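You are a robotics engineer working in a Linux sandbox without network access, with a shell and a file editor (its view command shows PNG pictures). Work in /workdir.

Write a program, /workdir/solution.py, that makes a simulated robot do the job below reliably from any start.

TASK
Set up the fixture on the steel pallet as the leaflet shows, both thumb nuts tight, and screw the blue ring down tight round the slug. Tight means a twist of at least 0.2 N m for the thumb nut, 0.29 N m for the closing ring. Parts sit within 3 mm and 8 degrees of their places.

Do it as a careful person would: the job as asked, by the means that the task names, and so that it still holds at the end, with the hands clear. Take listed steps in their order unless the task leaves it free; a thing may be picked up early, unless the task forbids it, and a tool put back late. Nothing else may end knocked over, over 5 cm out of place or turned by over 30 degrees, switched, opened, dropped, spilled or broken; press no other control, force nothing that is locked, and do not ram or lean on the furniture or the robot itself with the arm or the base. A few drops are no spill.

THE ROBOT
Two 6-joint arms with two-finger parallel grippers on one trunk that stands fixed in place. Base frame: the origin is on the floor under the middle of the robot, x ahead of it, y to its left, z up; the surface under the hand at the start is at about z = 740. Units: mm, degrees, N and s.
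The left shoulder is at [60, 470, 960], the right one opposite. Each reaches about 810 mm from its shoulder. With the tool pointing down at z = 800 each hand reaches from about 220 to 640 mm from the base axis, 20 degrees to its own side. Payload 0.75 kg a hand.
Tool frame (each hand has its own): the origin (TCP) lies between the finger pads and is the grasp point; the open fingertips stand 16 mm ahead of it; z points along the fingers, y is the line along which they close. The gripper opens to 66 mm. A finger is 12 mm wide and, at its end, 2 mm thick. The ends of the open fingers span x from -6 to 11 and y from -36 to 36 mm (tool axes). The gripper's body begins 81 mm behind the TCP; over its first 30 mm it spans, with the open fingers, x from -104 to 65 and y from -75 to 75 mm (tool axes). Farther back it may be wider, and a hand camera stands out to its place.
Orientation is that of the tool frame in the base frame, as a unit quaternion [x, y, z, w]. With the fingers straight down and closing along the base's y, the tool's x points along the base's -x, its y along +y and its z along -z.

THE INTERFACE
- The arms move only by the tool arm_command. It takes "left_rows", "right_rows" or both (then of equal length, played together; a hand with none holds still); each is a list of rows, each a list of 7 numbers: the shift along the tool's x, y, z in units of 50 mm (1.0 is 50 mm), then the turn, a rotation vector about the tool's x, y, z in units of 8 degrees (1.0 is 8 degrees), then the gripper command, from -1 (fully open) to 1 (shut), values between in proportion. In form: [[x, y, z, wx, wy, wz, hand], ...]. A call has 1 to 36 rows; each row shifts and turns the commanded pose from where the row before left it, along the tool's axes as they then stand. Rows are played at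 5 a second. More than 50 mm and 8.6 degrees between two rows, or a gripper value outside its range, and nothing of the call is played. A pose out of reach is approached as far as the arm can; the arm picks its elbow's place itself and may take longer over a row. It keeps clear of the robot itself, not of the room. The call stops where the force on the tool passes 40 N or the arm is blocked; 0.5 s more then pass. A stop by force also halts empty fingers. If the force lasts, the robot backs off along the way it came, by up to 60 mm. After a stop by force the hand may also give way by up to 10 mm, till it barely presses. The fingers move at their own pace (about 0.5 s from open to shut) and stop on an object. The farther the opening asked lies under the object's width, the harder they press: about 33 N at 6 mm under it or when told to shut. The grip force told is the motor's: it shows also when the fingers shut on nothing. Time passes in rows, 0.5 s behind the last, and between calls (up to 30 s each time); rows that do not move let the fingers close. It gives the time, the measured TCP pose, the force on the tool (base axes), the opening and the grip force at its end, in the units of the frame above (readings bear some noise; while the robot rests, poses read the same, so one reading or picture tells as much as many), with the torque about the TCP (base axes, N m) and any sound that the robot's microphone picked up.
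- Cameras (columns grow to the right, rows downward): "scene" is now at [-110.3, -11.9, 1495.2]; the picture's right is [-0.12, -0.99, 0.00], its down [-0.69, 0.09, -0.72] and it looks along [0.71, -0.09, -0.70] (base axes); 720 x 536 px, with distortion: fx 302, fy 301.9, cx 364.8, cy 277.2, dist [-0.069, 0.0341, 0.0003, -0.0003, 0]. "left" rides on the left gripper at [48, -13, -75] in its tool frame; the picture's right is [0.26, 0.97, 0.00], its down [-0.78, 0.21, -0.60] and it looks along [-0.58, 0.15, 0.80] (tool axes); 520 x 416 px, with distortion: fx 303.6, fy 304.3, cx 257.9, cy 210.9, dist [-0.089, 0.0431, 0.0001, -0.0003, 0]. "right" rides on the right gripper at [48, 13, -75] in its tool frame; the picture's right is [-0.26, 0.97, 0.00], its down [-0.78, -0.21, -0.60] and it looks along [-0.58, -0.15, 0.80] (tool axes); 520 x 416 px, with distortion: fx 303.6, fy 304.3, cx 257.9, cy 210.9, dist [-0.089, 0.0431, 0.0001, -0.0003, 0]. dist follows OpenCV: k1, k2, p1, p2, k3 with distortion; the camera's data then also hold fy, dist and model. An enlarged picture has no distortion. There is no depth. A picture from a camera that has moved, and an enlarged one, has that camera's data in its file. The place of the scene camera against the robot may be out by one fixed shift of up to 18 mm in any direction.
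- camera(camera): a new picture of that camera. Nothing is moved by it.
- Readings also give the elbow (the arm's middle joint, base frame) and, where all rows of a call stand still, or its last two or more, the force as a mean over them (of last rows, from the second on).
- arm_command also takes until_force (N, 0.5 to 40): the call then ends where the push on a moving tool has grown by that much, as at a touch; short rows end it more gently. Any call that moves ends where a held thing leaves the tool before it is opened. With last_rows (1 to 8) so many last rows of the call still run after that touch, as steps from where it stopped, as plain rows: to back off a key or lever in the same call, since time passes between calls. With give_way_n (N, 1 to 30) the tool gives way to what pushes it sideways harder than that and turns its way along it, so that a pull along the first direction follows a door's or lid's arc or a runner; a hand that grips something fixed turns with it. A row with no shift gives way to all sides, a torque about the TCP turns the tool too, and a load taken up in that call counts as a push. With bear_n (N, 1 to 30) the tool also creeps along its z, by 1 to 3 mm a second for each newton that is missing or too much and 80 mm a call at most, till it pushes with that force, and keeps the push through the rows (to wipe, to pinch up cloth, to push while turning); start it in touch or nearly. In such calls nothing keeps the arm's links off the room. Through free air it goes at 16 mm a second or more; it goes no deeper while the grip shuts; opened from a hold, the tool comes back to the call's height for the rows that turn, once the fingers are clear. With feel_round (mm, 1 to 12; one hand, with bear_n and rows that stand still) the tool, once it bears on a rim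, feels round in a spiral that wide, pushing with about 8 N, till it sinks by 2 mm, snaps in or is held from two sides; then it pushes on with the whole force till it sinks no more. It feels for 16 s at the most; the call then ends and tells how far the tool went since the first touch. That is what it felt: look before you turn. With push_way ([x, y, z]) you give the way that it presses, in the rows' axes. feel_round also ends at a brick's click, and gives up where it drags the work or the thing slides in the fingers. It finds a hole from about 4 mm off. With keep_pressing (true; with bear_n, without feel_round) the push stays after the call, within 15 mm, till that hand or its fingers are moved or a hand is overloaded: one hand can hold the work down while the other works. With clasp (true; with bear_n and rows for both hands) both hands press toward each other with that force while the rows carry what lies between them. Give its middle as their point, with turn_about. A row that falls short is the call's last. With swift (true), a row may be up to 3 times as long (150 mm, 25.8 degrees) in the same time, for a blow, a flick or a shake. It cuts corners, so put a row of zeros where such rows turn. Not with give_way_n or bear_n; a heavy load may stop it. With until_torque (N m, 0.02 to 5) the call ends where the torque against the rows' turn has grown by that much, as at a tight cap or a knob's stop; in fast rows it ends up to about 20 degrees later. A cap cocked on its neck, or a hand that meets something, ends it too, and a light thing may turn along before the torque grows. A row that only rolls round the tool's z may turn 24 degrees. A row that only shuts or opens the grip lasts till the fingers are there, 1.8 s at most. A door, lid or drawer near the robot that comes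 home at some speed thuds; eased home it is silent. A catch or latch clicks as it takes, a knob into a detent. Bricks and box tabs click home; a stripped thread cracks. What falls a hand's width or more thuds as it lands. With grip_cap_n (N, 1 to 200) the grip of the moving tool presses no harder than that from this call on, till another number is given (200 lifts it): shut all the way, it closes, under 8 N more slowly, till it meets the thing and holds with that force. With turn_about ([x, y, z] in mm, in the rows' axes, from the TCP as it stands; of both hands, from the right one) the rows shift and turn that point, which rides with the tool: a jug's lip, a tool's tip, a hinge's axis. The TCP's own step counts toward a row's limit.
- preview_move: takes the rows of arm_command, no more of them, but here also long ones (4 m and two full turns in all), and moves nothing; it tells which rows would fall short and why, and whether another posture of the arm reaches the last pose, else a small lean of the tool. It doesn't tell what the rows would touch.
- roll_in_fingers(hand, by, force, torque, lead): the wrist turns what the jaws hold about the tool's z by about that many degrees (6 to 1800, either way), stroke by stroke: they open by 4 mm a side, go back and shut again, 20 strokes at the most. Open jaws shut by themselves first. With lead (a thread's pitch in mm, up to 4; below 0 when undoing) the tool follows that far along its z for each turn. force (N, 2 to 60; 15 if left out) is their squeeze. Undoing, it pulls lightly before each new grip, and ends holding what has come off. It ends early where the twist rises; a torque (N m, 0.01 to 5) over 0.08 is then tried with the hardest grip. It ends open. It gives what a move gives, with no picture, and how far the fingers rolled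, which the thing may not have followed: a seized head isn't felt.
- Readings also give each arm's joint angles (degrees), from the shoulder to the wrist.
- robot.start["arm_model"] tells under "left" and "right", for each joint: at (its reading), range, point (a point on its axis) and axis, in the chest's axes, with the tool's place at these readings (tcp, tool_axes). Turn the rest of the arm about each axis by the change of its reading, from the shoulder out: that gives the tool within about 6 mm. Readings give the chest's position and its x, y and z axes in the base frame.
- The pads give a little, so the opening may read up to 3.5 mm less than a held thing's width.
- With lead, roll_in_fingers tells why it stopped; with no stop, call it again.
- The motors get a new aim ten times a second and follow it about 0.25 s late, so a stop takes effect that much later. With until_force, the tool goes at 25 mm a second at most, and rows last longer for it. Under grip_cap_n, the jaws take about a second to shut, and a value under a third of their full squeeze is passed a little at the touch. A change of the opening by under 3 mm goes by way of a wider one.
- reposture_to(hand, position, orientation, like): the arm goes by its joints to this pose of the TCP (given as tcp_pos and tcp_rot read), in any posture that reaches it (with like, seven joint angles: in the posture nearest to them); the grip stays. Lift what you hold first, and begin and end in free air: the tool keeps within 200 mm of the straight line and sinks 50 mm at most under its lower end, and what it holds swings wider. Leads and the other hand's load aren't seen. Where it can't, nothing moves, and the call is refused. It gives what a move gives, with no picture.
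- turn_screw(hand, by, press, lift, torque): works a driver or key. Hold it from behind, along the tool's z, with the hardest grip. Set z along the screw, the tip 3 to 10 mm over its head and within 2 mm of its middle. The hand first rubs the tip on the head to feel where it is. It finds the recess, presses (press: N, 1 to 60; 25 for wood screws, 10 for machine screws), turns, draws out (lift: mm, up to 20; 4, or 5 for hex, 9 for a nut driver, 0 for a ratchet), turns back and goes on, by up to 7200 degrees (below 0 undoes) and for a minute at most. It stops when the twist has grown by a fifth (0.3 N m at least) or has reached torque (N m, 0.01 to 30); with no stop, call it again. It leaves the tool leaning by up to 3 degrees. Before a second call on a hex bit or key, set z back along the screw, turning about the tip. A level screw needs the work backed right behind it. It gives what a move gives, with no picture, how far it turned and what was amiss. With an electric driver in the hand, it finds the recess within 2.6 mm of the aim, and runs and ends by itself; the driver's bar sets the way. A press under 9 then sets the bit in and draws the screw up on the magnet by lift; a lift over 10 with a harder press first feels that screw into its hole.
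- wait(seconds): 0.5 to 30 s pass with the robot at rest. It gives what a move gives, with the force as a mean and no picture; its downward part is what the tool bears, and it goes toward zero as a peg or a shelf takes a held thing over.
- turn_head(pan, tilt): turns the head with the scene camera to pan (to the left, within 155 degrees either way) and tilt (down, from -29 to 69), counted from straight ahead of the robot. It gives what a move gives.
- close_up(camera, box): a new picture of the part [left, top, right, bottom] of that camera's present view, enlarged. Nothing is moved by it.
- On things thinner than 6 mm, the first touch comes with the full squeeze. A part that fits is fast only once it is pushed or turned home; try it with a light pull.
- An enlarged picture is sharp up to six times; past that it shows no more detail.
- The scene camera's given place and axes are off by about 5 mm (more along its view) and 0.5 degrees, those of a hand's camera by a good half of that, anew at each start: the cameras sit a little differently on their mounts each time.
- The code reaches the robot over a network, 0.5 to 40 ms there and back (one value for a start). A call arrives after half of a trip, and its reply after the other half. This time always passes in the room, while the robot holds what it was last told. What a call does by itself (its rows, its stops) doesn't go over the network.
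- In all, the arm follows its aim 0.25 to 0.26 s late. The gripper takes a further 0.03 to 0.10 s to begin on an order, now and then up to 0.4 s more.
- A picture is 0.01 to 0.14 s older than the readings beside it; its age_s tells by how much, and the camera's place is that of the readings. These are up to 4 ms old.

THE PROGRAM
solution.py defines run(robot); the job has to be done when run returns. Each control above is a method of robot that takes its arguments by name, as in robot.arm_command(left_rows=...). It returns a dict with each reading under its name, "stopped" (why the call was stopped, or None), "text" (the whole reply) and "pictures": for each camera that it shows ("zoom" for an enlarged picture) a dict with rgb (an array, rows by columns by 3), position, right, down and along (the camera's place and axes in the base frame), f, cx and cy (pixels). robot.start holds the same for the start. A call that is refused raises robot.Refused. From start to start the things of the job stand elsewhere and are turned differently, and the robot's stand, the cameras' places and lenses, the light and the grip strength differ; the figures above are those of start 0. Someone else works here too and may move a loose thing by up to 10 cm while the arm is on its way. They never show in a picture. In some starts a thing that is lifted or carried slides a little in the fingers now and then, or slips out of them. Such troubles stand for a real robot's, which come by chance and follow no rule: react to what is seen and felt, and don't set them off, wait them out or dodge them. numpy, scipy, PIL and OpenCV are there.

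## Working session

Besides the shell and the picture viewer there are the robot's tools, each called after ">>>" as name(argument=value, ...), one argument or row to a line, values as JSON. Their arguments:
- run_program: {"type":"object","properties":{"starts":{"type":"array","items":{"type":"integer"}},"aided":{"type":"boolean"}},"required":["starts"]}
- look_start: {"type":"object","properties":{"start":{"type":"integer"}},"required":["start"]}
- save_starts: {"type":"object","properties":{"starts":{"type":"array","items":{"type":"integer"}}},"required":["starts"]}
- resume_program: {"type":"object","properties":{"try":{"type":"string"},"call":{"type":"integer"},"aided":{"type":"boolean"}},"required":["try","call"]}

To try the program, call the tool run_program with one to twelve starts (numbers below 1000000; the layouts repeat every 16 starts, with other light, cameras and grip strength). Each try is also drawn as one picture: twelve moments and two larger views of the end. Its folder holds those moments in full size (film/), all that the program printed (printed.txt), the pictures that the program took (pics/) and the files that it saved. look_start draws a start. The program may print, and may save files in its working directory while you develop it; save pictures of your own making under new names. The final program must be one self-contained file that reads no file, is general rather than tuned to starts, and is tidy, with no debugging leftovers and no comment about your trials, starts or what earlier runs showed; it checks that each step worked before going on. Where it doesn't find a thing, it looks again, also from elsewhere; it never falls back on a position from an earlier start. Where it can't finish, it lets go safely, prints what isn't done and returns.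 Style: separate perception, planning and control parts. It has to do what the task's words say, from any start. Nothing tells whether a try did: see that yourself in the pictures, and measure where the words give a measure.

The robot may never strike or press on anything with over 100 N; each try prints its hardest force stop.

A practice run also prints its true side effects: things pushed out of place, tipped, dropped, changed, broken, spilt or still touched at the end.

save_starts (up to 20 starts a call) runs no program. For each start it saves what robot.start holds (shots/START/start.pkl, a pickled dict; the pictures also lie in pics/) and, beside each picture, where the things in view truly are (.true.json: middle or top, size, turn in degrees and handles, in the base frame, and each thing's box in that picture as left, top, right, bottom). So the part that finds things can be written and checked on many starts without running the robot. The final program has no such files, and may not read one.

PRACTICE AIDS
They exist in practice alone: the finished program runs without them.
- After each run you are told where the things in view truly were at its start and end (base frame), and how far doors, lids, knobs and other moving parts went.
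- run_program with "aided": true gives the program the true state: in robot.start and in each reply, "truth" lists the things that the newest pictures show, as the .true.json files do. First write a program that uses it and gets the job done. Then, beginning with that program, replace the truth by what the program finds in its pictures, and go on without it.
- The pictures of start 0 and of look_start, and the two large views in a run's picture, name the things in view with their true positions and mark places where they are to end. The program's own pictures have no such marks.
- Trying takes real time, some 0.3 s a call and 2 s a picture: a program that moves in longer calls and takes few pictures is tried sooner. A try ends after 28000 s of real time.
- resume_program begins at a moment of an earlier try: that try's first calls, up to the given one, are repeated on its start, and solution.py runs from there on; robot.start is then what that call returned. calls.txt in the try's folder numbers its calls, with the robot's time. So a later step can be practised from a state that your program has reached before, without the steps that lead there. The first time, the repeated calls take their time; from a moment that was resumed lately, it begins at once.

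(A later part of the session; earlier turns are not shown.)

```bash
cd /workdir; cat src/e_world.py src/f_kinematics.py
```

```text
class World:
    """What the robot knows of the bench, and the looking that keeps it true.

    The pallet fixes the frame: the scene camera is set by it, and the arms learn where they
    are in it from what their cameras see.
    """

    WORK_AREA = np.array([(205, -430, 750), (205, 470, 750), (690, -430, 770), (690, 470, 770)], float)
    KIT = ('riser', 'chuck', 'ring', 'slug', 'jaw', 'jaw', 'nut', 'nut', 'pin', 'pin')

    def __init__(self, link):
        self.link = link
        self.pallet = self.board = self.terrain = self.scene_pose = None
        self.bodies, self.refuted = [], []
        self.random = np.random.default_rng(0)

    @property
    def fixture(self):
        """The pallet with all that has been fitted to it."""
        return [self.pallet] + [body for body in self.bodies if body.kind in self.KIT and not body.loose]

    # ---- the scene camera

    def scene_view(self, point, zoom=6.0):
        view = self.link.close_up('scene', zoom, carry(inverse(self.scene_pose), point))
        view.pose = self.scene_pose
        return view

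    def mosaic(self, columns=3, rows=2, widen=1.0):
        """A sharp picture of the whole work area."""
        ways = carry(inverse(self.scene_pose), self.WORK_AREA)
        ways = ways[:, :2] / ways[:, 2:]
        middle, span = (ways.max(0) + ways.min(0)) / 2, np.ptp(ways, axis=0) * widen
        lens = self.link.robot.start['pictures']['scene']
        full = np.array(lens['rgb'].shape[1::-1]) / lens['f']
        zoom = min(6.0, *(0.95 * full * (columns, rows) / span))
        grid = itertools.product(np.arange(rows) - (rows - 1) / 2, np.arange(columns) - (columns - 1) / 2)
        tiles = [self.link.close_up('scene', zoom, np.r_[middle + 0.93 * full / zoom * (i, j), 1]) for j, i in grid]
        view = stitch(tiles, 1500)
        view.pose = self.scene_pose
        return view

    def find_kit(self, pan, tilt, widen):
        """Turns the head to the bench, and finds the pallet and the board; gives the picture."""
        self.link.call('turn_head', pan=pan, tilt=tilt)
        self.scene_pose = self.link.close_up('scene').pose
        view = self.mosaic(round(3 * widen), round(2 * widen), widen)
        found = locate_kit(view)
        if found:
            self.pallet, self.board = found
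            self.scene_pose, self.bodies = view.pose, list(found)
            self.pallet.seen = agreement([view], self.pallet, self.bodies)[0]
            return view

    def survey(self, view, seats=()):
        """Brings the world up to date with a picture of the whole bench; parts may be in these seats."""
        finder = Finder(view, self.board, self.refuted)
        self.find_pallet(finder)
        for body in [body for body in self.bodies if body.loose or body.kind == 'holder']:
            if agreement([view], body, self.bodies)[0] < 0.8 * body.seen:
                self.bodies.remove(body)
        if not any(body.kind == 'holder' for body in self.bodies):
            self.admit(view, *finder.find('holder', self.bodies), 0.5)
        for seat in seats:
            if seat.kind in self.missing() and not any(seat.guides(body) for body in self.bodies):
                self.admit(view, *finder.find_in(seat, self.bodies), 0.5)
        for kind in self.missing():
            self.admit(view, *finder.find(kind, self.bodies), 0.36)
        self.terrain = Terrain(finder, self.bodies)

    def find_pallet(self, finder):
        """Finds the pallet anew, should it have been moved."""
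        pallet = self.pallet
        if agreement([finder.view], pallet, self.bodies)[0] < 0.6 * pallet.seen:
            score, found = finder.find('pallet', [self.board])
            if score > CLEAR_SCORE['pallet'] and found.axis[2] > 0.999:
                yaw = wrapped(bearing(found.pose[:3, 0]) - bearing(pallet.pose[:3, 0]), 180)
                self.pallet_freedom(3).move(np.r_[(found.middle - pallet.middle)[:2], 0, 0, 0, np.radians(yaw)])
        fit([finder.view], self.fixture, [self.pallet_freedom(3)], self.bodies)

    def pallet_freedom(self, sigma):
        return Freedom(self.fixture, self.pallet.middle, spread((sigma, sigma, 0.001), (0.001, 0.001, 0.6 * sigma)))

    def follow_pallet(self, view, others):
        """Follows a slight push of the pallet in a picture of the scene camera."""
        fixture, freedom = self.fixture, self.pallet_freedom(3)
        before, home = support([view], fixture, others), freedom.state()
        for _, move in best_shifts(view, fixture, others, 15):
            freedom.move(np.r_[levelled(move, self.pallet.middle - view.eye), 0, 0, 0])
            fit([view], fixture, [self.pallet_freedom(3)], others)
            if support([view], fixture, others) < 1.15 * before + 10:
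                freedom.restore(home)

    def admit(self, view, score, body, least):
        """Notes a thing that was found, if its score is high enough."""
        if score > least:
            body.seen = agreement([view], body, self.bodies)[0]
            self.bodies.append(body)
            if body.kind in self.KIT:
                self.put(body, 1.5)

    def refute(self, body):
        """Forgets a part, and makes the next survey doubt its pose."""
        self.bodies.remove(body)
        self.refuted.append(body)

    def missing(self):
        kinds = list(self.KIT)
        for body in self.bodies:
            if body.kind in kinds:
                kinds.remove(body.kind)
        return kinds

    def put(self, body, sigma):
        """Notes a loose part, whose place is known to so many mm."""
        flat = 1 - abs(body.axis[2]) < 1e-4
        body.sigma = spread((sigma, sigma, 0.3), (0.2, 0.2, 3)) if flat else spread(sigma, 300 / body.shape.radius)
        body.loose = True

    # ---- the hand cameras

    def calibrate_camera(self, arm):
        """Finds how the hand's camera truly sits, by the edges of the fingers at two openings."""
        shots = []
        for opening in (14.0, 46.0):
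            arm.set_opening(opening)
            shots.append((self.link.close_up(arm.side), arm.bodies(np.eye(4))[:2]))
        best = (-1.0, arm.mount)
        for offset in [0 * Z] + [sign * 3.0 * axis for axis in (X, Y) for sign in (-1, 1)]:
            for view, _ in shots:
                view.pose = shift(offset) @ arm.mount
            freedom = Freedom([view for view, _ in shots], arm.mount[:3, 3] + offset, spread(2.5, 0.3))
            freedom.twist[:3] = offset
            pairs = [(view, finger, fingers) for view, fingers in shots for finger in fingers]
            fit_pairs(pairs, [freedom], ((3, 5),) + WIDE)
            best = max(best, (sum(Trace(*pair).support() for pair in pairs), shots[0][0].pose), key=lambda entry: entry[0])
        arm.mount = best[1]

    def look(self, arm, focus, zoom=2.2, overhead=False, suspect=None):
        """Corrects the arm, its load and the parts in view by new pictures round a point."""
        camera = arm.pose @ arm.mount
        views = [self.link.close_up(arm.side)]
        if zoom:
            views.append(self.link.close_up(arm.side, zoom, carry(inverse(camera), focus)))
        for view in views:
            view.pose = camera
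        return Sighting(self, arm, views, [self.scene_view(focus)] if overhead else [], suspect)

    def confirm(self, arm, part):
        """Looks at a loose part with a hand's camera, and makes sure where it is and which way up."""
        sighting = self.look(arm, part.middle, suspect=part)
        if sighting.share(part) < 0.72 or part.sigma[3] > 0.01:
            sighting.seek(part, sighting.nearby(part), max(4.0, overlap(part, self.bodies) + 1))
        sighting.turn_over(part)
        if sighting.share(part) < (0.68 if part.kind in PLATES else 0.5):
            self.refute(part)
            arm.calibration = arm.calibration.doubted()
            raise Setback(f'the {part.kind} is not where it was')

    def scan(self, arm):
        """Looks for the missing parts in the wide picture of a hand's camera."""
        sighting = self.look(arm, self.pallet.middle, zoom=None)
        finder = Finder(sighting.views[0], self.board, self.refuted)
        for kind in self.missing():
            self.admit(finder.view, *finder.find(kind, self.bodies + sighting.gripper), 0.45)

    # ---- room to move

    def clearance(self, points, margins, skip=()):
        """By how much the points keep their margins from everything; 25 mm is the most that is told."""
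        gaps = np.minimum(self.terrain.clearance(points), trunk_distance(points))
        low = points[:, 2] < BOARD_Z + 140
        for body in self.bodies:
            if body not in skip and low.any():
                near = low & (np.linalg.norm(points - body.middle, axis=1) < body.shape.radius + 35)
                if near.any():
                    gaps[near] = np.minimum(gaps[near], body.distance(points[near]))
        return min(25.0, float((gaps - margins).min()))


class Sighting:
    """Pictures from one pose of a hand, fitted together with all that they show."""

    def __init__(self, world, arm, views, overhead, suspect=None):
        self.world, self.arm, self.views, self.overhead = world, arm, views, overhead
        self.gripper = arm.bodies(arm.pose)
        self.others = world.bodies + self.gripper
        self.riders = views + self.gripper + [arm.load] * bool(arm.load)
        self.things = [body for body in world.bodies if body is not arm.load
                       and any(len(Trace(view, body, self.others)) > 5 for view in views[:1] + overhead)]
        for view in overhead:
            world.follow_pallet(view, self.others)
        if arm.load:
            self.seek_load()
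        self.align([body for body in self.things if body is not suspect])
        self.refine()

    def quality(self, bodies):
        """The share of the bodies' edges that the wide picture confirms; too few edges tell nothing."""
        shown = sum(Trace(self.views[0], body, self.others).weights.sum() for body in bodies)
        return (support(self.views[:1], bodies, self.others) + 6) / (shown + 10)

    def search(self, calibration, trials, bodies):
        """The hand's freedom, and its state where the bodies best match the wide picture."""
        view, hand = self.views[0], Freedom(self.riders, self.arm.pose[:3, 3], calibration.doubt(self.arm.q))
        traces = [trace for trace in (Trace(view, body, self.others) for body in bodies) if len(trace)]
        home = hand.state()
        best = (-np.inf, home)
        for twist in [np.zeros(6)] + (best_twists(view, traces, hand, trials, self.world.random) if traces else []):
            if best[0] == -np.inf or norm((twist - best[1][1]) / spread(1.5, 0.5)) > 1:
                hand.move(twist)
                fit([view], bodies, [hand], self.others, WIDE[:4])
                merit = support([view], bodies, self.others) - 0.5 * hand.surprise()
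                best = max(best, (merit, hand.state()), key=lambda entry: entry[0])
                hand.restore(home)
        return hand, best[1]

    def align(self, landmarks):
        """Moves the hand to where the wide picture best matches.

        If the match is poor, the calibration may be wrong; only the landmarks can tell that.
        """
        arm = self.arm
        sigma = np.sqrt(np.diag(arm.calibration.doubt(arm.q))) / spread(4.0, 1.0)
        self.hand, state = self.search(arm.calibration, int(np.clip(40 * (sigma ** 2).sum(), 10, 250)), self.things)
        home = self.hand.state()
        self.hand.restore(state)
        if self.quality(landmarks) < 0.6:
            least = 1.15 * support(self.views[:1], landmarks, self.others) + 8
            self.hand.restore(home)
            doubted = arm.calibration.doubted()
            hand, other = self.search(doubted, 250, landmarks)
            hand.restore(other)
            if support(self.views[:1], landmarks, self.others) - 0.5 * hand.surprise() > least:
                arm.calibration, self.hand, state = doubted, hand, other
            self.hand.restore(state)

    def refine(self):
        arm, load, tool = self.arm, self.arm.load, self.gripper[2]
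        freedoms = [self.hand] + [Freedom([body], body.middle, body.sigma) for body in self.things if body.sigma is not None]
        for view in self.overhead:
            freedoms += [Freedom([view], view.eye, spread(0.3, 0.001)), self.world.pallet_freedom(0.4)]
        if load:
            freedoms.append(Freedom([load], carry(tool.pose, 9 * Z), load.sigma, tool.pose[:3, :3]))
        fit(self.views + self.overhead, self.things + [load] * bool(load), freedoms, self.others, WIDE[1:])
        arm.calibration.learn(arm.q, self.hand.twist, self.hand.covariance)
        if load:
            arm.hold = inverse(tool.pose) @ load.pose

    def seek_load(self):
        """Finds the held part in the fingers, where it may have slid or turned."""
        load, tool = self.arm.load, self.gripper[2].pose
        start, best = load.pose, (-1.0, load.pose)
        slips = [shift(size * way) for size in (3.5, 7) for way in (Z, X, -X, -Z)]
        slips += [turn(Y, sign * angle, 9 * Z) for angle in (7, 15, 25, 38) for sign in (-1, 1)]
        for slip in [np.eye(4)] + slips:
            load.pose = tool @ slip @ inverse(tool) @ start
            fit(self.views, [load], [Freedom([load], carry(tool, 9 * Z), load.sigma, tool[:3, :3])], self.others, WIDE[:4])
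            best = max(best, (self.merit(load, self.views), load.pose), key=lambda entry: entry[0])
            if self.share(load) > 0.77:
                return
        load.pose = best[1]

    def nearby(self, part):
        """Poses that a loose part may have instead of the one noted."""
        view = self.views[0]
        poses = [shift(levelled(move, part.middle - view.eye)) @ part.pose
                 for _, move in best_shifts(view, [part], self.others, 25, 4, 1.5)]
        if part.sigma[3] > 0.01:
            angle = 280 / part.shape.radius
            poses += [turn(axis, sign * angle, carry(pose, part.shape.middle)) @ pose
                      for pose in poses[:2] for axis in (X, Y) for sign in (-1, 1)]
        return poses

    def merit(self, part, views):
        return support(views, [part], self.others) * agreement(views, part, self.others)[0]

    def seek(self, part, poses, deepest=np.inf, sigma=None):
        """Gives a part the best of some poses, each fitted to the pictures, that lie no deeper than this in other things."""
        views = self.views + self.overhead
        best = (1.1 * self.merit(part, views), part.pose)
        for part.pose in poses:
            fit(views, [part], [Freedom([part], part.middle, part.sigma if sigma is None else sigma)], self.others)
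            if overlap(part, self.world.bodies) < deepest:
                best = max(best, (self.merit(part, views), part.pose), key=lambda entry: entry[0])
        part.pose = best[1]

    def turn_over(self, part):
        """Turns a part end for end if the pictures fit better so; tells whether they do."""
        axis = part.axis
        if part.kind in ('nut', 'jaw', 'ring'):
            poses = [part.pose @ turn(Y, 180, (HEIGHT[part.kind] / 2 + rise) * Z) for rise in (0, 2.5)]
            self.seek(part, poses, sigma=spread(2.5, 3.0))
        if part is self.arm.load:
            self.arm.hold = inverse(self.gripper[2].pose) @ part.pose
        return part.axis @ axis < 0

    def share(self, body):
        """The share of a body's edges in view that the hand's pictures confirm."""
        return agreement(self.views, body, self.others)[0]


# =====================================================================================
# CONTROL
# =====================================================================================

class Chain:
    """Kinematics of one arm: waist, shoulder, elbow, forearm roll, wrist pitch, wrist roll."""

    def __init__(self, model, chest):
        points = np.array(model['point']) + chest
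        self.shoulder, elbow, wrist = points[1], points[3], points[5]
        self.lengths = norm(elbow - self.shoulder), norm(wrist - elbow), norm(model['tcp'] + chest - wrist)
        hand = np.sign(model['axis'][0][2])
        crook = angle_between(elbow - self.shoulder, wrist - elbow) - model['at'][3]
        self.signs = np.array([hand, 1, 1, hand, 1, hand])
        self.zeros = np.array([0, -crook, crook, 0, 0, 0])

    def from_reading(self, angles):
        return np.delete(angles, 2) * self.signs + self.zeros

    def links(self, q):
        upper, fore, hand = self.lengths
        steps = ((self.shoulder, Z), (0 * Z, Y), (upper * Z, Y), (fore * Z, Z), (0 * Z, Y), (0 * Z, Z))
        poses = [np.eye(4)]
        for (offset, axis), angle in zip(steps, q):
            poses.append(poses[-1] @ shift(offset) @ turn(axis, angle))
        return poses[1:] + [poses[-1] @ shift(hand * Z)]

    def forward(self, q):
        return self.links(q)[-1]

    def jacobian(self, q, back=0.0):
        """The twist for a degree of each joint, at a point so far behind the TCP."""
        links = self.links(q)
        axes = np.array([link[:3, k] for link, k in zip(links, (2, 1, 1, 2, 1, 2))])
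        levers = carry(links[-1], -back * Z) - np.array([link[:3, 3] for link in links[:6]])
        return np.radians(np.hstack([np.cross(axes, levers), axes]).T)

    def wrist(self, poses):
        return poses[..., :3, 3] - self.lengths[2] * poses[..., :3, 2] - self.shoulder

    @staticmethod
    def least_bend(wrist):
        """The elbow stays clear of its stretch, and bends more for a low wrist, as the shoulder nears its stop."""
        droop = np.degrees(np.arccos(wrist[..., 2] / np.linalg.norm(wrist, axis=-1)))
        return np.maximum(15.0, 1.7 * (droop - 75))

    def slack(self, poses):
        """How much farther the wrist could go from the shoulder."""
        wrist = self.wrist(poses)
        return sum(self.lengths[:2]) * np.cos(np.radians(self.least_bend(wrist) / 2)) - np.linalg.norm(wrist, axis=-1)

    def burden(self, poses):
        """The load on the shoulder when the hand holds a plate, as a share of what it can lift."""
        waist, lift, bend = np.radians(np.moveaxis(self.solve(poses), -1, 0)[:3])
        outward = poses[..., 0, 2] * np.cos(waist) + poses[..., 1, 2] * np.sin(waist)
        return 0.612 * np.sin(lift) + 0.387 * np.sin(lift + bend) + 0.134 * outward

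    def solve(self, poses, elbow_offset=0.0):
        """Joint angles of poses; one out of reach is approached as far as the arm can."""
        (upper, fore, _), wrist = self.lengths, self.wrist(poses)
        x, y, z = np.moveaxis(wrist, -1, 0)
        cosine = (x * x + y * y + z * z - upper ** 2 - fore ** 2) / (2 * upper * fore)
        bend = np.maximum(np.arccos(np.clip(cosine, -1, 1)), np.radians(self.least_bend(wrist) + elbow_offset))
        lift = np.arctan2(np.hypot(x, y), z) - np.arctan2(fore * np.sin(bend), upper + fore * np.cos(bend))
        waist, slope = np.arctan2(y, x), lift + bend
        row_x, row_y, row_z = np.moveaxis(poses[..., :3, :3], (-2, -1), (0, 1))
        out, side = np.cos(waist) * row_x + np.sin(waist) * row_y, np.cos(waist) * row_y - np.sin(waist) * row_x
        below, ahead = np.cos(slope) * out - np.sin(slope) * row_z, np.sin(slope) * out + np.cos(slope) * row_z
        return np.degrees(np.stack([waist, lift, bend, np.arctan2(side[2], below[2]), np.arccos(np.clip(ahead[2], -1, 1)),
                                    np.arctan2(ahead[1], -ahead[0])], -1))
```

```bash
cd /workdir; cat src/g_arm.py
```

```text
class Calibration:
    """A Kalman filter for where a tool truly is, given its joint readings.

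    Its state holds joint offsets, the joints' sag under the arm's own weight, a shift of the
    arm's base and a twist of the tool.
    """

    SIGMA = np.r_[[0.7, 0.7, 1.0, 2.6, 2.6, 2.8], [0.3, 0.3, 0.5, 0.8, 0.8, 0.3], [10, 10, 4], spread(1.0, 0.5)]

    def __init__(self, chain):
        self.chain = chain
        self.state, self.covariance = np.zeros(21), np.diag(self.SIGMA ** 2)

    def doubted(self):
        """A copy that is nearly as unsure as at first."""
        other = Calibration(self.chain)
        other.state, other.covariance = self.state, self.covariance + 0.6 * other.covariance
        return other

    def leverage(self, q):
        """How hard a weight at the hand bends each joint, about 1 at the most."""
        return -self.chain.jacobian(q, back=90)[2] / np.radians([1, 550, 300, 110, 110, 1e6])

    def pose(self, q):
        bent = q + self.state[:6] + self.state[6:12] * self.leverage(q)
        return shift(self.state[12:15]) @ self.chain.forward(bent) @ screw(self.state[15:], 0 * Z)

    def bare(self, poses):
        """Poses of the tool, less the errors at both ends of the chain."""
        return shift(-self.state[12:15]) @ poses @ inverse(screw(self.state[15:], 0 * Z))

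    def solve(self, pose):
        """The joint readings at which the tool is truly at this pose."""
        pose = self.bare(pose)
        offsets = self.state[:6] + self.state[6:12] * self.leverage(self.chain.solve(pose) - self.state[:6])
        return self.chain.solve(pose, offsets[2]) - offsets

    def sensitivity(self, q):
        joints = self.chain.jacobian(q)
        return np.hstack([joints, joints * self.leverage(q), np.eye(6)[:, :3], np.kron(np.eye(2), self.pose(q)[:3, :3])])

    def doubt(self, q):
        """The covariance of the tool's pose."""
        rows = self.sensitivity(q)
        return rows @ self.covariance @ rows.T + np.diag(spread(0.1, 0.03) ** 2)

    def learn(self, q, twist, covariance):
        """Takes in what a fit found, which began from doubt(q)."""
        before = self.doubt(q)
        gain = self.covariance @ self.sensitivity(q).T @ np.linalg.inv(before)
        self.state = self.state + gain @ twist
        self.covariance = self.covariance - gain @ (before - covariance) @ gain.T

    def loosen(self, variances):
        """Lets the joint offsets wander, as they do with travel and load."""
        self.covariance[range(6), range(6)] += variances


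class Friction:
    """A Kalman filter for each joint: how far its aim is off, and by what play it trails the aim."""

    SCATTER = np.array([0.09, 0.15, 0.22, 0.12, 0.16, 0.14])
    SOFTNESS = np.array([0.3, 1.0, 0.6, 0.5, 0.6, 0.4])

    def __init__(self):
        self.play = np.array([0.10, 1.10, 0.30, 0.14, 0.18, 0.14])
        self.covariance = np.zeros((6, 2, 2))
        self.covariance[:, 1, 1] = (0.25 * self.play) ** 2
        self.loosen(0.6)

    def loosen(self, degrees):
        self.covariance[:, 0, 0] += (degrees * self.SOFTNESS) ** 2

    def learn(self, way, misses):
        """Takes in by how much the joints that moved missed their goals; gives the errors of their aims."""
        rows = np.stack([np.abs(way), -way], 1)
        linked = np.einsum('jab,jb->ja', self.covariance, rows)
        gain = linked / ((rows * linked).sum(1) + self.SCATTER ** 2)[:, None]
        self.play = (self.play + gain[:, 1] * misses).clip(0.03, 1.8)
        self.covariance -= gain[:, :, None] * linked[:, None, :]
        self.covariance[:, 1, 1] += (0.03 * self.play * way) ** 2
        return gain[:, 0] * misses


class Arm:
    """One soft arm. Its aims lead the joints by their play in a move, and rest on them afterwards."""

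    FULL_OPENING, PAD_GIVE = 66.0, 1.5

    def __init__(self, link, side):
        self.link, self.side = link, side
        self.chain = Chain(link.reading['arm_model'][side], link.CHEST)
        self.calibration, self.friction = Calibration(self.chain), Friction()
        self.q = self.read_joints(link.reading)
        self.aim = self.q.copy()
        self.opening = self.FULL_OPENING
        self.load = self.hold = self.grip_width = None
        self.mount = inverse(self.chain.forward(self.q)) @ View(link.reading['pictures'][side]).pose

    # ---- state

    def read_joints(self, reading):
        """Joint angles from the coarse joint readings and the finer reading of the tool's pose."""
        q = self.chain.from_reading(reading[f'{self.side}_joint angles'])
        pose = frame(Rotation.from_quat(reading[f'{self.side}_tcp_rot']).as_matrix(), reading[f'{self.side}_tcp_pos'])
        weights = 1 / spread(0.12, 0.06)
        rows = np.vstack([self.chain.jacobian(q) * weights[:, None], np.eye(6) / 0.04])
        return q + np.linalg.lstsq(rows, np.r_[twist_to(self.chain.forward(q), pose) * weights, np.zeros(6)])[0]

    def refresh(self):
        q = self.read_joints(self.link.reading)
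        self.calibration.loosen(0.0006 * np.abs(q - self.q) + 0.003 * np.minimum(np.abs(q - self.q), 1.0))
        self.q = q
        self.carry_load()

    def carry_load(self):
        if self.load:
            self.load.pose = self.pose @ self.hold

    @property
    def pose(self):
        return self.calibration.pose(self.q)

    @property
    def width(self):
        return self.link.reading[f'{self.side}_gripper_width']

    @property
    def force(self):
        return np.array(self.link.reading[f'{self.side}_contact_force'])

    @property
    def twist(self):
        """The torque against a clockwise turn about the vertical."""
        return self.link.reading[f'{self.side}_torque'][2]

    def bodies(self, pose):
        """The fingers and the palm at a pose of the tool."""
        width = self.width + self.PAD_GIVE * bool(self.load)
        fingers = [Body('finger', pose @ shift(side * width / 2 * Y), FINGERS[side]) for side in (-1, 1)]
        return fingers + [Body('palm', pose)]

    # ---- motion

    def rows(self, aims):
        """Rows of arm_command that take the aim through these joint angles."""
        poses = [self.chain.forward(aim) for aim in [self.aim] + aims]
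        rows = []
        for start, end in zip(poses, poses[1:]):
            distance, angle = gap(start, end)
            rolls = distance < 1e-6 and norm(start[:3, 2] - end[:3, 2]) < 1e-8
            count = int(max(distance / 48, angle / (23.5 if rolls else 7.8))) + 1
            stops = [between(start, end, k / count) for k in range(count + 1)]
            for a, b in zip(stops, stops[1:]):
                twist = (twist_to(np.eye(4), inverse(a) @ b) / spread(50.0, 8.0)).round(7)
                rows.append([*map(float, twist), 1 - 2 * self.opening / self.FULL_OPENING])
        return rows

    def command(self, aims, **options):
        """Plays aims; gives why the arm stopped early, if it did."""
        rows, stopped = self.rows(aims), None
        while rows and not stopped:
            reply = self.link.call('arm_command', **{f'{self.side}_rows': rows[:36]}, **options)
            stopped = reply['stopped'] or ('a pose was out of reach' if 'out of reach' in reply['text'] else None)
            rows = rows[36:]
        self.aim = aims[-1]
        if stopped:
            self.forget_aim()
        return stopped

    def forget_aim(self):
        self.aim = self.q.copy()
        self.friction.loosen(1.0)

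    def lead(self, path):
        """The aims that take the joints through a path, and the way that each joint moves last."""
        way, turned, aims = np.zeros(6), self.q, []
        for q in path:
            moves = np.where(way * (q - turned) > 0, True, np.abs(q - turned) > np.where(way, 0.1, 0.03))
            way, turned = np.where(moves, np.sign(q - turned), way), np.where(moves, q, turned)
            aims.append(turned + way * self.friction.play)
        return aims, way, turned

    def follow(self, path, **options):
        """Takes the joints through a path in free air, a row for each point."""
        start = self.q
        aims, way, end = self.lead(path)
        stopped = self.command(aims + [aims[-1]] * (1 + (len(aims) > 1)) + [end], **options)
        if not stopped:
            self.friction.loosen(0.03 + 0.012 * np.abs(end - start).max())
            self.aim = self.aim + self.friction.learn(way, self.q - end) + 0.5 * (way == 0) * (self.q - end)
        return stopped

    def push(self, path, **options):
        """Like follow, but the arm may be held back on its way, and then keeps pushing."""
        aims = self.lead(path)[0]
        return self.command(aims + aims[-1:], **options)

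    def relax(self):
        self.command([self.q])

    def line(self, goal, step, start=None):
        """The joints' path for a straight move of the tool, gentle at both ends."""
        start = self.pose if start is None else start
        distance, angle = gap(start, goal)
        return [self.calibration.solve(between(start, goal, share)) for share in eased(max(distance / step, angle / 5))]

    def move(self, goal, step=25.0, **options):
        return self.follow(self.line(goal, step), **options)

    def dip(self, depth):
        """The joint angles after sinking by the shoulder alone, which leaves the other joints at rest."""
        return self.q + np.eye(6)[1] * depth / -self.chain.jacobian(self.q)[2, 1]

    def trim(self, goal, point, tolerance, axes, tries):
        """Brings the tool to a pose by as few joints as will do; gives the miss as a share of the tolerance.

        The miss is judged at a point that rides with the tool, along the columns of axes.
        """
        for attempt in range(2 * tries + 1):
            pose = self.pose
            judge = np.eye(6)
            judge[:3, 3:] = np.cross(carry(pose, point) - pose[:3, 3], np.eye(3))
            judge[:3] = np.linalg.solve(axes, judge[:3])
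            judge /= tolerance[:, None]
            miss, rows = judge @ twist_to(pose, goal), judge @ self.chain.jacobian(self.q)
            worst = max(norm(miss[:2]), *np.abs(miss[2:]))
            if worst < 1 + 0.6 * attempt / tries or attempt == 2 * tries:
                return worst
            options = []
            for chosen in np.array(list(itertools.product((0, 1), repeat=6))[1:]):
                used = rows * chosen
                change = np.linalg.solve(used.T @ used + 0.3 * np.eye(6), used.T @ miss)
                options.append((((miss - used @ change) ** 2).sum() + 0.6 * ((used * Friction.SCATTER) ** 2).sum(), change))
            self.follow([self.q + min(options, key=lambda option: option[0])[1]])

    def set_opening(self, opening, **options):
        self.opening = float(np.clip(opening, 0, self.FULL_OPENING))
        self.command([self.aim], **options)


def eased(count):
    """Shares of a move of so many full steps, with shorter steps at both ends."""
    steps = np.ones(max(int(np.ceil(count)), 1))
    if count > 1.5:
        steps = np.r_[0.45, np.ones(int(np.ceil(count - 1.2))), 0.55, 0.2]
    return np.cumsum(steps) / steps.sum()


class Link:
    """The robot, with its latest reading and both arms."""

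    CHEST = np.array([0.0, 0.0, 960.0])

    def __init__(self, robot):
        self.robot, self.reading = robot, robot.start
        self.arms = [Arm(self, side) for side in ('left', 'right')]

    def call(self, name, **arguments):
        try:
            self.reading = getattr(self.robot, name)(**arguments)
        except self.robot.Refused as refusal:
            raise Setback(f'the robot refused a call: {refusal}') from refusal
        for arm in self.arms:
            arm.refresh()
        return self.reading

    def close_up(self, camera, zoom=1.0, way=Z):
        """An enlarged picture round a direction given in the camera's axes."""
        lens = self.robot.start['pictures'][camera]
        size = np.array(lens['rgb'].shape[1::-1])
        middle = np.array([lens['cx'], lens['cy']]) + lens['f'] * way[:2] / max(way[2], 1e-3)
        corner = (middle - size / zoom / 2).clip(0, size - size / zoom)
        box = [int(round(edge)) for edge in (*corner, *(corner + size / zoom))]
        return View(self.robot.close_up(camera=camera, box=box)['pictures']['zoom'])
```

```bash
cd /workdir; cat src/h_plan.py
```

```text
# =====================================================================================
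# PLANNING
# =====================================================================================

TIP = 16.0
DOWNWARD = turn(Y, 180)
SAFE_TILTS = dict(pin=(), slug=(8,), nut=(10, 20), ring=(15, 30), chuck=(15, 30), riser=(15, 30), jaw=())


class Grasp:
    """A way to hold a part: the tool's pose in the part's frame, and the width between the pads.

    The fingers' middle line crosses the anchor, so deep behind their tips, and leans about the
    closing line. A steep grasp may leave the part on its edge, to settle by itself; tips are such poses.
    """

    def __init__(self, kind, anchor, depth, yaw, lean, width, cost):
        middle = 0.5 if kind in ('nut', 'ring') else 2.0
        self.pose = shift(anchor) @ turn(Z, yaw) @ turn(Y, lean) @ DOWNWARD @ shift(-middle, 0, depth - TIP)
        self.width, self.lean, self.depth = width, lean, depth
        self.cost = cost + abs(lean) / 60 + (min(abs(lean), 50) / 45) ** 2
        self.opening = min(width + 13, Arm.FULL_OPENING)
        self.tilts = np.array([0] + [tilt for tilt in SAFE_TILTS[kind] if abs(lean) - tilt > 20])
        skin = SHAPES[kind].skin
        turns = [turn(heading(yaw + 90), -np.sign(lean) * tilt) for tilt in self.tilts]
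        edges = [skin[carry(tip, skin)[:, 2].argmin()] for tip in turns]
        self.tips = np.array([shift(edge) @ tip @ shift(-edge) for tip, edge in zip(turns, edges)])


def make_grasps(kind):
    leans = [sign * lean for lean in (0, 5, 10, 15, 20, 27, 35, 42, 48) for sign in (1, -1)][1:]
    steep = [sign * lean for lean in (55, 62, 75, 90, 105, 120, 132, 138, 150, 165) for sign in (1, -1)]
    table = dict(
        pin=(10.0, [0], leans + steep[:8], [((0, 0, 30), 7, 0), ((0, 0, 29), 3, 0.5), ((0, 0, 28), 0.5, 1.0)]),
        slug=(25.0, [0], leans + steep[:8], [((0, 0, 49), 7, 0), ((0, 0, 42), 7, 0.3), ((0, 0, 42), 3, 0.7)]),
        nut=(26.0, [0], leans + steep, [((0, 0, 11), 6.5, 0), ((0, 0, 11), 4, 0.4), ((0, 0, 13), 4, 0.6), ((0, 0, 11), 2, 0.9)]),
        ring=(58.0, [0], leans + steep, [((0, 0, 16), 7, 0), ((0, 0, 19), 5, 0.4)]),
        chuck=(46.0, range(0, 180, 15), leans + steep[:4], [((0, 0, 24), 7, 0)]),
        riser=(56.0, [0], leans + steep[:4], [((0, 0, 8), 5.5, 0), ((0, 0, 8), 3, 0.4)]),
        jaw=(36.0, [90, -90], leans + steep[:8], [((0, 2.5, 34), 7, 0), ((0, 2.5, 30), 3, 0.4), ((0, 4, 26), 0, 1.0)]))
    width, yaws, leans, anchors = table[kind]
    return [Grasp(kind, anchor, depth, yaw, lean, width, cost) for anchor, depth, cost in anchors for yaw in yaws for lean in leans]


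def make_symmetries(kind):
    """The motions that leave a part as it is."""
    step = 15 if kind in ROUND_KINDS else 360 if kind == 'jaw' else 180
    flips = [np.eye(4)] + [turn(X, 180, Z * HEIGHT[kind] / 2)] * (kind in ('pin', 'slug', 'riser'))
    return [flip @ turn(Z, yaw) for flip in flips for yaw in range(0, 360, step)]


GRASPS = {kind: make_grasps(kind) for kind in HEIGHT}
SLIDING_GRASPS = [Grasp('riser', (x, 0, 8), 4, 0, lean, 56.0, abs(x) / 60) for x in (-62, -45, 45, 62) for lean in (0, 20, -20, 35, -35)]
SYMMETRIES = {kind: np.array(make_symmetries(kind)) for kind in HEIGHT}


@functools.lru_cache(64)
def hand_points(opening, outermost=False):
    """Points on the gripper and the margin that each should keep; the margins grow toward the wrist."""
    points = np.vstack([FINGERS[side].skin + side * opening / 2 * Y for side in (-1, 1)] + [SHAPES['palm'].skin])
    if outermost:
        points = points[ConvexHull(points).vertices]
    return points, 0.6 + 0.055 * (TIP - points[:, 2])


def resting(part, pose):
    """The pose at which a part so turned rests on the board, with its middle over that origin."""
    pose = pose @ shift(-part.shape.middle)
    return shift(Z * (BOARD_Z - part.at(pose).skin[:, 2].min())) @ pose


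def settled(part, pose):
    """The pose that a part takes when it is left on the board."""
    skin = part.at(pose).skin
    return swing(pose[:3, 2], Z, skin[skin[:, 2].argmin()]) @ pose if pose[2, 2] > 0.75 else pose


class Planner:
    """Chooses grasps, resting places and paths."""

    APPROACH, SQUEEZE = 42.0, 2.0

    def __init__(self, world):
        self.world, self.shunned = world, []

    def strain(self, arm, poses, rise):
        """How awkward it is for the arm to be at each pose and to rise from it; infinite if it can't."""
        bare = arm.calibration.bare(poses)
        slack = np.minimum(arm.chain.slack(bare), arm.chain.slack(shift(Z * rise) @ bare))
        _, _, bend, twist, pitch, roll = np.moveaxis(arm.chain.solve(bare), -1, 0)
        lean = np.degrees(np.arccos(np.clip(-bare[..., 2, 2], -1, 1)))
        able = (slack > 2) & (lean < 53) & (bend < 150) & (pitch > 22) & (pitch < 118) & (abs(twist) < 80) & (abs(roll) < 163)
        cost = 1.5 * (1 - slack / 30).clip(0) ** 2 + (roll / 200) ** 2 + (twist / 70) ** 2 + (lean / 60) ** 2
        for other, pose in self.shunned:
            if other is arm:
                apart = np.abs(poses - pose)[..., :3, :] / (0.25, 0.25, 0.25, 15)
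                cost = cost + 1.5 * (apart.max((-2, -1)) < 1)
        return np.where(able, cost, np.inf)

    def room(self, pose, opening, part):
        """How much room the open hand has to spare at a pose and on its way there."""
        room = np.inf
        for back, outermost in ((0, True), (0, False), (15, False), (self.APPROACH, False)):
            if room > -self.SQUEEZE:
                points, margins = hand_points(opening, outermost)
                room = min(room, self.world.clearance(carry(pose @ shift(-back * Z), points), margins, [part]))
        return room

    def crowding(self, pose, opening, part):
        """A cost for want of room; the hand gives up its margins only as a last resort."""
        room = self.room(pose, opening, part)
        return np.inf if room <= -self.SQUEEZE else 1.2 * max(0.0, 1 - room / 5) ** 2 + (room < 0) * (5 - 2 * room)

    def easiest(self, part, tools, strains, opening):
        """The cost and the index of the easiest of some poses of the tool at a part."""
        best = (np.inf, None)
        for k in np.argsort(strains):
            if strains[k] >= best[0]:
                break
            cost = strains[k] + self.crowding(tools[k], opening, part)
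            if cost < best[0]:
                best = (cost, k)
        return best

    def has_room(self, part, pose, room):
        """Whether a part at a pose would keep so far from all things but the board."""
        skin, skip = part.at(pose).skin, [part, self.world.board]
        return self.world.clearance(skin + 25 * Z, room, skip) >= 0 and all(
            body.distance(skin).min() >= room for body in self.world.bodies
            if body not in skip and norm(body.middle - skin.mean(0)) < body.shape.radius + part.shape.radius + room)

    def free_spots(self, part, count):
        """Upright poses of a part on the board with room round them, those nearest to the pallet first."""
        world, spots = self.world, []
        half = BOARD_SIZE / 2 - 30
        grid = [(x, y, 0) for x in np.arange(-half[0], half[0], 20) for y in np.arange(-half[1], half[1], 20)]
        points = sorted(carry(world.board.pose, grid), key=lambda p: norm(p - world.pallet.pose[:3, 3]) + 0.4 * p[0])
        yaws = (0,) if part.kind in ROUND_KINDS else (0, 90, 45, 135)
        for point, yaw, room in ((p, yaw, room) for room in (24, 12) for p in points for yaw in yaws):
            if len(spots) < count and all(norm(point - spot[:3, 3]) > 55 for spot in spots):
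                pose = frame(world.board.pose[:3, :3], point) @ turn(Z, yaw)
                overhang = (np.abs(carry(inverse(world.board.pose), part.at(pose).skin)[:, :2]) - BOARD_SIZE / 2).max()
                if overhang < -10 and self.has_room(part, pose, room):
                    spots.append(pose)
        return spots

    def transfer(self, part, seats):
        """The next move on the cheapest way of a part to one of the seats; it may end at a resting place."""
        search = Search(self, part, seats)
        best = search.solve()
        if best.cost > Search.RESTAGING + 0.5:
            spots = self.free_spots(part, 22)
            yaws = range(0, 360, 45) if part.kind == 'jaw' else (0,)
            best = search.solve('upright', [spot @ turn(Z, yaw) for spot in spots[:12] for yaw in yaws])
            if best.cost > 3 * Search.RESTAGING and part.kind not in ('riser', 'chuck'):
                poses = [resting(part, spot @ turn(Z, yaw) @ turn(X, -90)) for spot in spots for yaw in range(0, 360, 30)]
                best = search.solve('lying', [pose for pose in poses if self.has_room(part, pose, 5)])
        if part.kind == 'riser' and best.cost > 3 * Search.RESTAGING:
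            slide = self.slide(part)
            return slide if slide.arm else best
        return best

    def slide(self, part):
        """A short slide that frees a plate which can be gripped only near an end."""
        best, spins = Transfer(np.inf), SYMMETRIES[part.kind]
        moves = [shift(length * heading(angle)) for length in (30, 55) for angle in range(0, 360, 30)]
        moves = [move for move in moves if self.has_room(part, move @ part.pose, 8)
                 and self.has_room(part, between(np.eye(4), move, 0.4) @ part.pose, 0)]
        for arm, grasp, start in itertools.product(self.world.link.arms, SLIDING_GRASPS, part.pose @ spins):
            tools = np.array([np.eye(4)] + moves) @ start @ grasp.pose
            strains = self.strain(arm, tools, 15)
            cost = grasp.cost + strains[0]
            if moves and cost < best.cost and self.room(tools[0], grasp.opening, part) > 0:
                extra, k = self.easiest(part, tools[1:], strains[1:], grasp.opening)
                if cost + extra < best.cost:
                    best = Transfer(cost + extra, arm, grasp, start, moves[k] @ start, slides=True)
        return best

    def refuge(self, arm):
        """A pose on the board at which the arm can leave its load: upright, or else as it is."""
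        part = arm.load
        spots = self.free_spots(part, 8)
        yaws = range(0, 360, 180 if part.kind in ('riser', 'chuck') else 30)
        for stance in (np.eye(4), swing(part.pose[2, :3], Z)) * bool(spots):
            poses = np.array([resting(part, spot @ turn(Z, yaw) @ stance) for spot in spots for yaw in yaws])
            tools = poses @ inverse(arm.hold)
            k = self.easiest(part, tools, self.strain(arm, tools, 20), round(arm.grip_width + 9))[1]
            if k is not None:
                return poses[k]

    def strokes(self, part):
        """The arm, the grasp and the poses of an upright part through which one stroke turns it farthest."""
        poses = np.array([part.pose @ turn(Z, yaw) for yaw in range(0, 360, 5)])
        best = (0, None, None, None)
        for grasp, arm in itertools.product(GRASPS[part.kind], self.world.link.arms):
            if abs(grasp.lean) <= 20 and grasp.depth > 6:
                tools = poses @ grasp.pose
                rolls = arm.chain.solve(arm.calibration.bare(tools))[:, 5]
                able = np.isfinite(self.strain(arm, tools, 12)) & (np.abs(rolls) < 153)
                order = np.array([k for k in np.argsort(rolls) if able[k]], int)
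                run = max(np.split(order, np.flatnonzero(np.diff(rolls[order]) > 9) + 1), key=len)
                merit = len(run) / (1 + abs(grasp.lean) / 15)
                if merit > best[0] and all(self.room(tool, grasp.width + 9, part) > 0 for tool in tools[run[::4]]):
                    best = (merit, arm, grasp, poses[run])
        return best[1:]

    def route(self, arm, goal):
        """A path of the joints to a pose, no higher than it needs to be; None if there is none."""
        points, margins = hand_points(round(max(arm.opening, arm.width)))
        skip = [arm.load]
        if arm.load:
            skin = carry(arm.hold, arm.load.shape.skin)
            points, margins = np.vstack([points, skin]), np.r_[margins, np.zeros(len(skin))]
        ends = [arm.pose, goal]
        lows = [carry(end, points)[:, 2].min() for end in ends]
        for level, tuck in itertools.product(min(lows) + np.arange(0, 260, 15), (0, 70)):
            tops = []
            for end, low in zip(ends, lows):
                inward = unit((arm.chain.shoulder - end[:3, 3]) * (1, 1, 0))
                tops.append(shift(Z * max(0.0, level - low) + tuck * inward * (level - low > 60)) @ end)
            first, last = (arm.calibration.solve(top) for top in tops)
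            distance, angle = gap(*tops)
            count = max(distance / (30 if arm.load else 38), angle / 7, np.abs(last - first).max() / 7)
            across = [first + share * (last - first) for share in eased(count)]
            if distance < 8 and angle < 4 or all(
                    self.world.clearance(carry(arm.calibration.pose(q), points), margins + 12, skip) >= 0
                    for q in np.linspace(first, last, int(count * 2) + 2)):
                up = arm.line(tops[0], 30) if gap(ends[0], tops[0])[0] > 1 else []
                down = arm.line(goal, 25, tops[1]) if gap(goal, tops[1])[0] > 1 else []
                return up + across + down


class Transfer:
    """A plan to move a part once: to a seat, or to a resting place if that is None."""

    def __init__(self, cost, arm=None, grasp=None, start=None, end=None, seat=None, slides=False):
        self.cost, self.arm, self.grasp, self.start, self.end = cost, arm, grasp, start, end
        self.seat, self.slides = seat, slides


class Search:
    """Finds the cheapest chain of up to three moves that brings a part to a seat.

    Two tables tell, for each stop and each hold, what it costs to pick the part up there and to
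    place it there. They begin as lower bounds, and are made exact where the cheapest chain runs.
    """

    PICK, PLACE = 0, 1
    RESTAGING = 2.2

    def __init__(self, planner, part, seats):
        self.planner, self.part, self.seats = planner, part, seats
        self.holds = list(itertools.product(planner.world.link.arms, GRASPS[part.kind]))
        self.stops, self.chosen = [], {}
        self.costs = np.zeros((2, 0, len(self.holds)))
        self.add('start', [part.pose])
        self.add('seat', [seat.pose for seat in seats])

    def options(self, action, role, poses, hold):
        """For each of the poses, those that come to the same, and what they cost if nothing is near."""
        (arm, grasp), same, extra = hold, SYMMETRIES[self.part.kind], 0.0
        if action == self.PLACE:
            same = same[same[:, 2, 2] > 0]
            if role == 'upright':
                same, extra = (same[:, None] @ grasp.tips).reshape(-1, 4, 4), np.tile(grasp.tilts / 25, len(same))
        options = np.array(poses)[:, None] @ same
        tools = options @ grasp.pose
        points, margins = hand_points(grasp.opening, True)
        lowest = (tools[..., 2, :3] @ points.T - margins).min(-1) + tools[..., 2, 3]
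        strains = self.planner.strain(arm, tools, self.seats[0].hover if role == 'seat' else 18)
        return options, np.where(lowest > (BENCH_Z if role == 'start' else BOARD_Z), strains + extra, np.inf)

    def add(self, role, poses):
        costs = np.full((2, len(poses), len(self.holds)), np.inf)
        for action in dict(start=[self.PICK], seat=[self.PLACE]).get(role, [self.PICK, self.PLACE]):
            for k, hold in enumerate(self.holds):
                costs[action, :, k] = self.options(action, role, poses, hold)[1].min(1)
        self.stops += [(role, pose) for pose in poses]
        self.costs = np.concatenate([self.costs, costs], 1)

    def make_exact(self, action, stop, k):
        (role, pose), grasp = self.stops[stop], self.holds[k][1]
        (options,), (strains,) = self.options(action, role, [pose], self.holds[k])
        opening = grasp.opening if action == self.PICK else grasp.width + 7
        self.costs[action, stop, k], best = self.planner.easiest(self.part, options @ grasp.pose, strains, opening)
        self.chosen[action, stop, k] = None if best is None else options[best]

    def cheapest_chain(self):
        """The cost of the cheapest chain by the tables, and the entries that it runs through."""
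        done = np.array([role == 'seat' for role, _ in self.stops])
        grasps = np.array([grasp.cost for _, grasp in self.holds])
        to_go, layers = np.where(done, 0, np.inf), []
        for _ in range(3):
            placing = self.costs[self.PLACE] + to_go[:, None]
            moving = self.costs[self.PICK] + grasps + placing.min(0)
            to_go = np.where(done, 0, moving.min(1) + self.RESTAGING)
            layers.append((moving.argmin(1), placing.argmin(0)))
        entries, stop = [], 0
        for holds, ends in reversed(layers):
            if not done[stop]:
                entries += [(self.PICK, stop, holds[stop]), (self.PLACE, ends[holds[stop]], holds[stop])]
                stop = ends[holds[stop]]
        return to_go[0] - self.RESTAGING, entries

    def solve(self, role=None, poses=()):
        """The first move of the cheapest chain, after more stops have been added."""
        if poses:
            self.add(role, poses)
        while True:
            cost, entries = self.cheapest_chain()
            if not np.isfinite(cost):
                return Transfer(np.inf)
            rough = [entry for entry in entries if entry not in self.chosen]
            if not rough:
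                _, stop, k = entries[1]
                seat = self.seats[stop - 1] if self.stops[stop][0] == 'seat' else None
                return Transfer(cost, *self.holds[k], self.chosen[entries[0]], self.chosen[entries[1]], seat)
            self.make_exact(*rough[0])


class Seat:
    """Where a part belongs on the pallet, and the heights over the pallet's foot on its way there.

    The part's foot is clear of everything at top, meets its guide at entry, and slides freely down to
    rest. From there a threaded part is screwed down till it takes a twist, in N m.
    """

    def __init__(self, name, kind, pallet, place, entry, top=None, rest=None, twist=None):
        z = place[2, 3]
        self.name, self.kind, self.pallet, self.place, self.twist = name, kind, pallet, place, twist
        self.entry, self.hover, self.rest = entry - z, (top or entry) + 13 - z, (rest or z) - z
        self.part = self.borne = None

    @property
    def pose(self):
        return self.pallet.pose @ self.place

    @property
    def finished(self):
        return self.part is not None and (self.twist is None or self.borne is not None)

    @property
    def fault(self):
        if not self.finished:
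            return f'{self.name} is not tight' if self.part else f'{self.name} is not in place'
        if self.twist and self.borne < self.twist:
            return f'{self.name} may not be tight, as the fingers slip on it at {self.borne:.2f} N m'

    def height(self, part):
        """How far a part is above the seat."""
        return (part.middle - carry(self.pose, part.shape.middle))[2]

    def guides(self, part):
        """Whether a part is in this seat's guide, at whatever height."""
        aside = (part.middle - carry(self.pose, part.shape.middle))[:2]
        return part.kind == self.kind and norm(aside) < 4 and self.height(part) < self.entry + 3

    def holds(self, part):
        """Whether a part has gone in as far as it slides."""
        upright = np.max((part.pose @ SYMMETRIES[self.kind])[:, 2, 2]) > np.cos(np.radians(6))
        return self.guides(part) and upright and self.height(part) < self.rest + 3.2


def make_seats(pallet):
    """The seats in the leaflet's order, in groups within which the order is free."""
    chuck = PALLET_TOP + RISER_TOP
    flange, boss = chuck + FLANGE_TOP, chuck + BOSS_TOP
    floor = boss - BORE_DEPTH
    slug_top = floor + HEIGHT['slug']
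    return [
        [Seat('a dowel pin', 'pin', pallet, shift(x, 0, PALLET_TOP - PIN_DEPTH), PALLET_TOP) for x in (-PIN_X, PIN_X)],
        [Seat('the riser', 'riser', pallet, shift(PALLET_TOP * Z), STUD_TOP)],
        [Seat('the chuck body', 'chuck', pallet, shift(chuck * Z), STUD_TOP)],
        [Seat('a thumb nut', 'nut', pallet, shift(x, 0, flange), STUD_TOP, rest=flange + 8.0, twist=0.2)
         for x in (-STUD_X, STUD_X)],
        [Seat('a soft jaw', 'jaw', pallet, shift(floor * Z) @ turn(Z, yaw), boss) for yaw in (0, 180)],
        [Seat('the slug', 'slug', pallet, shift(floor * Z), floor + HEIGHT['jaw'])],
        [Seat('the ring', 'ring', pallet, shift(RING_Z * Z), slug_top - 26, top=slug_top, rest=RING_Z + 6, twist=0.29)]]
```

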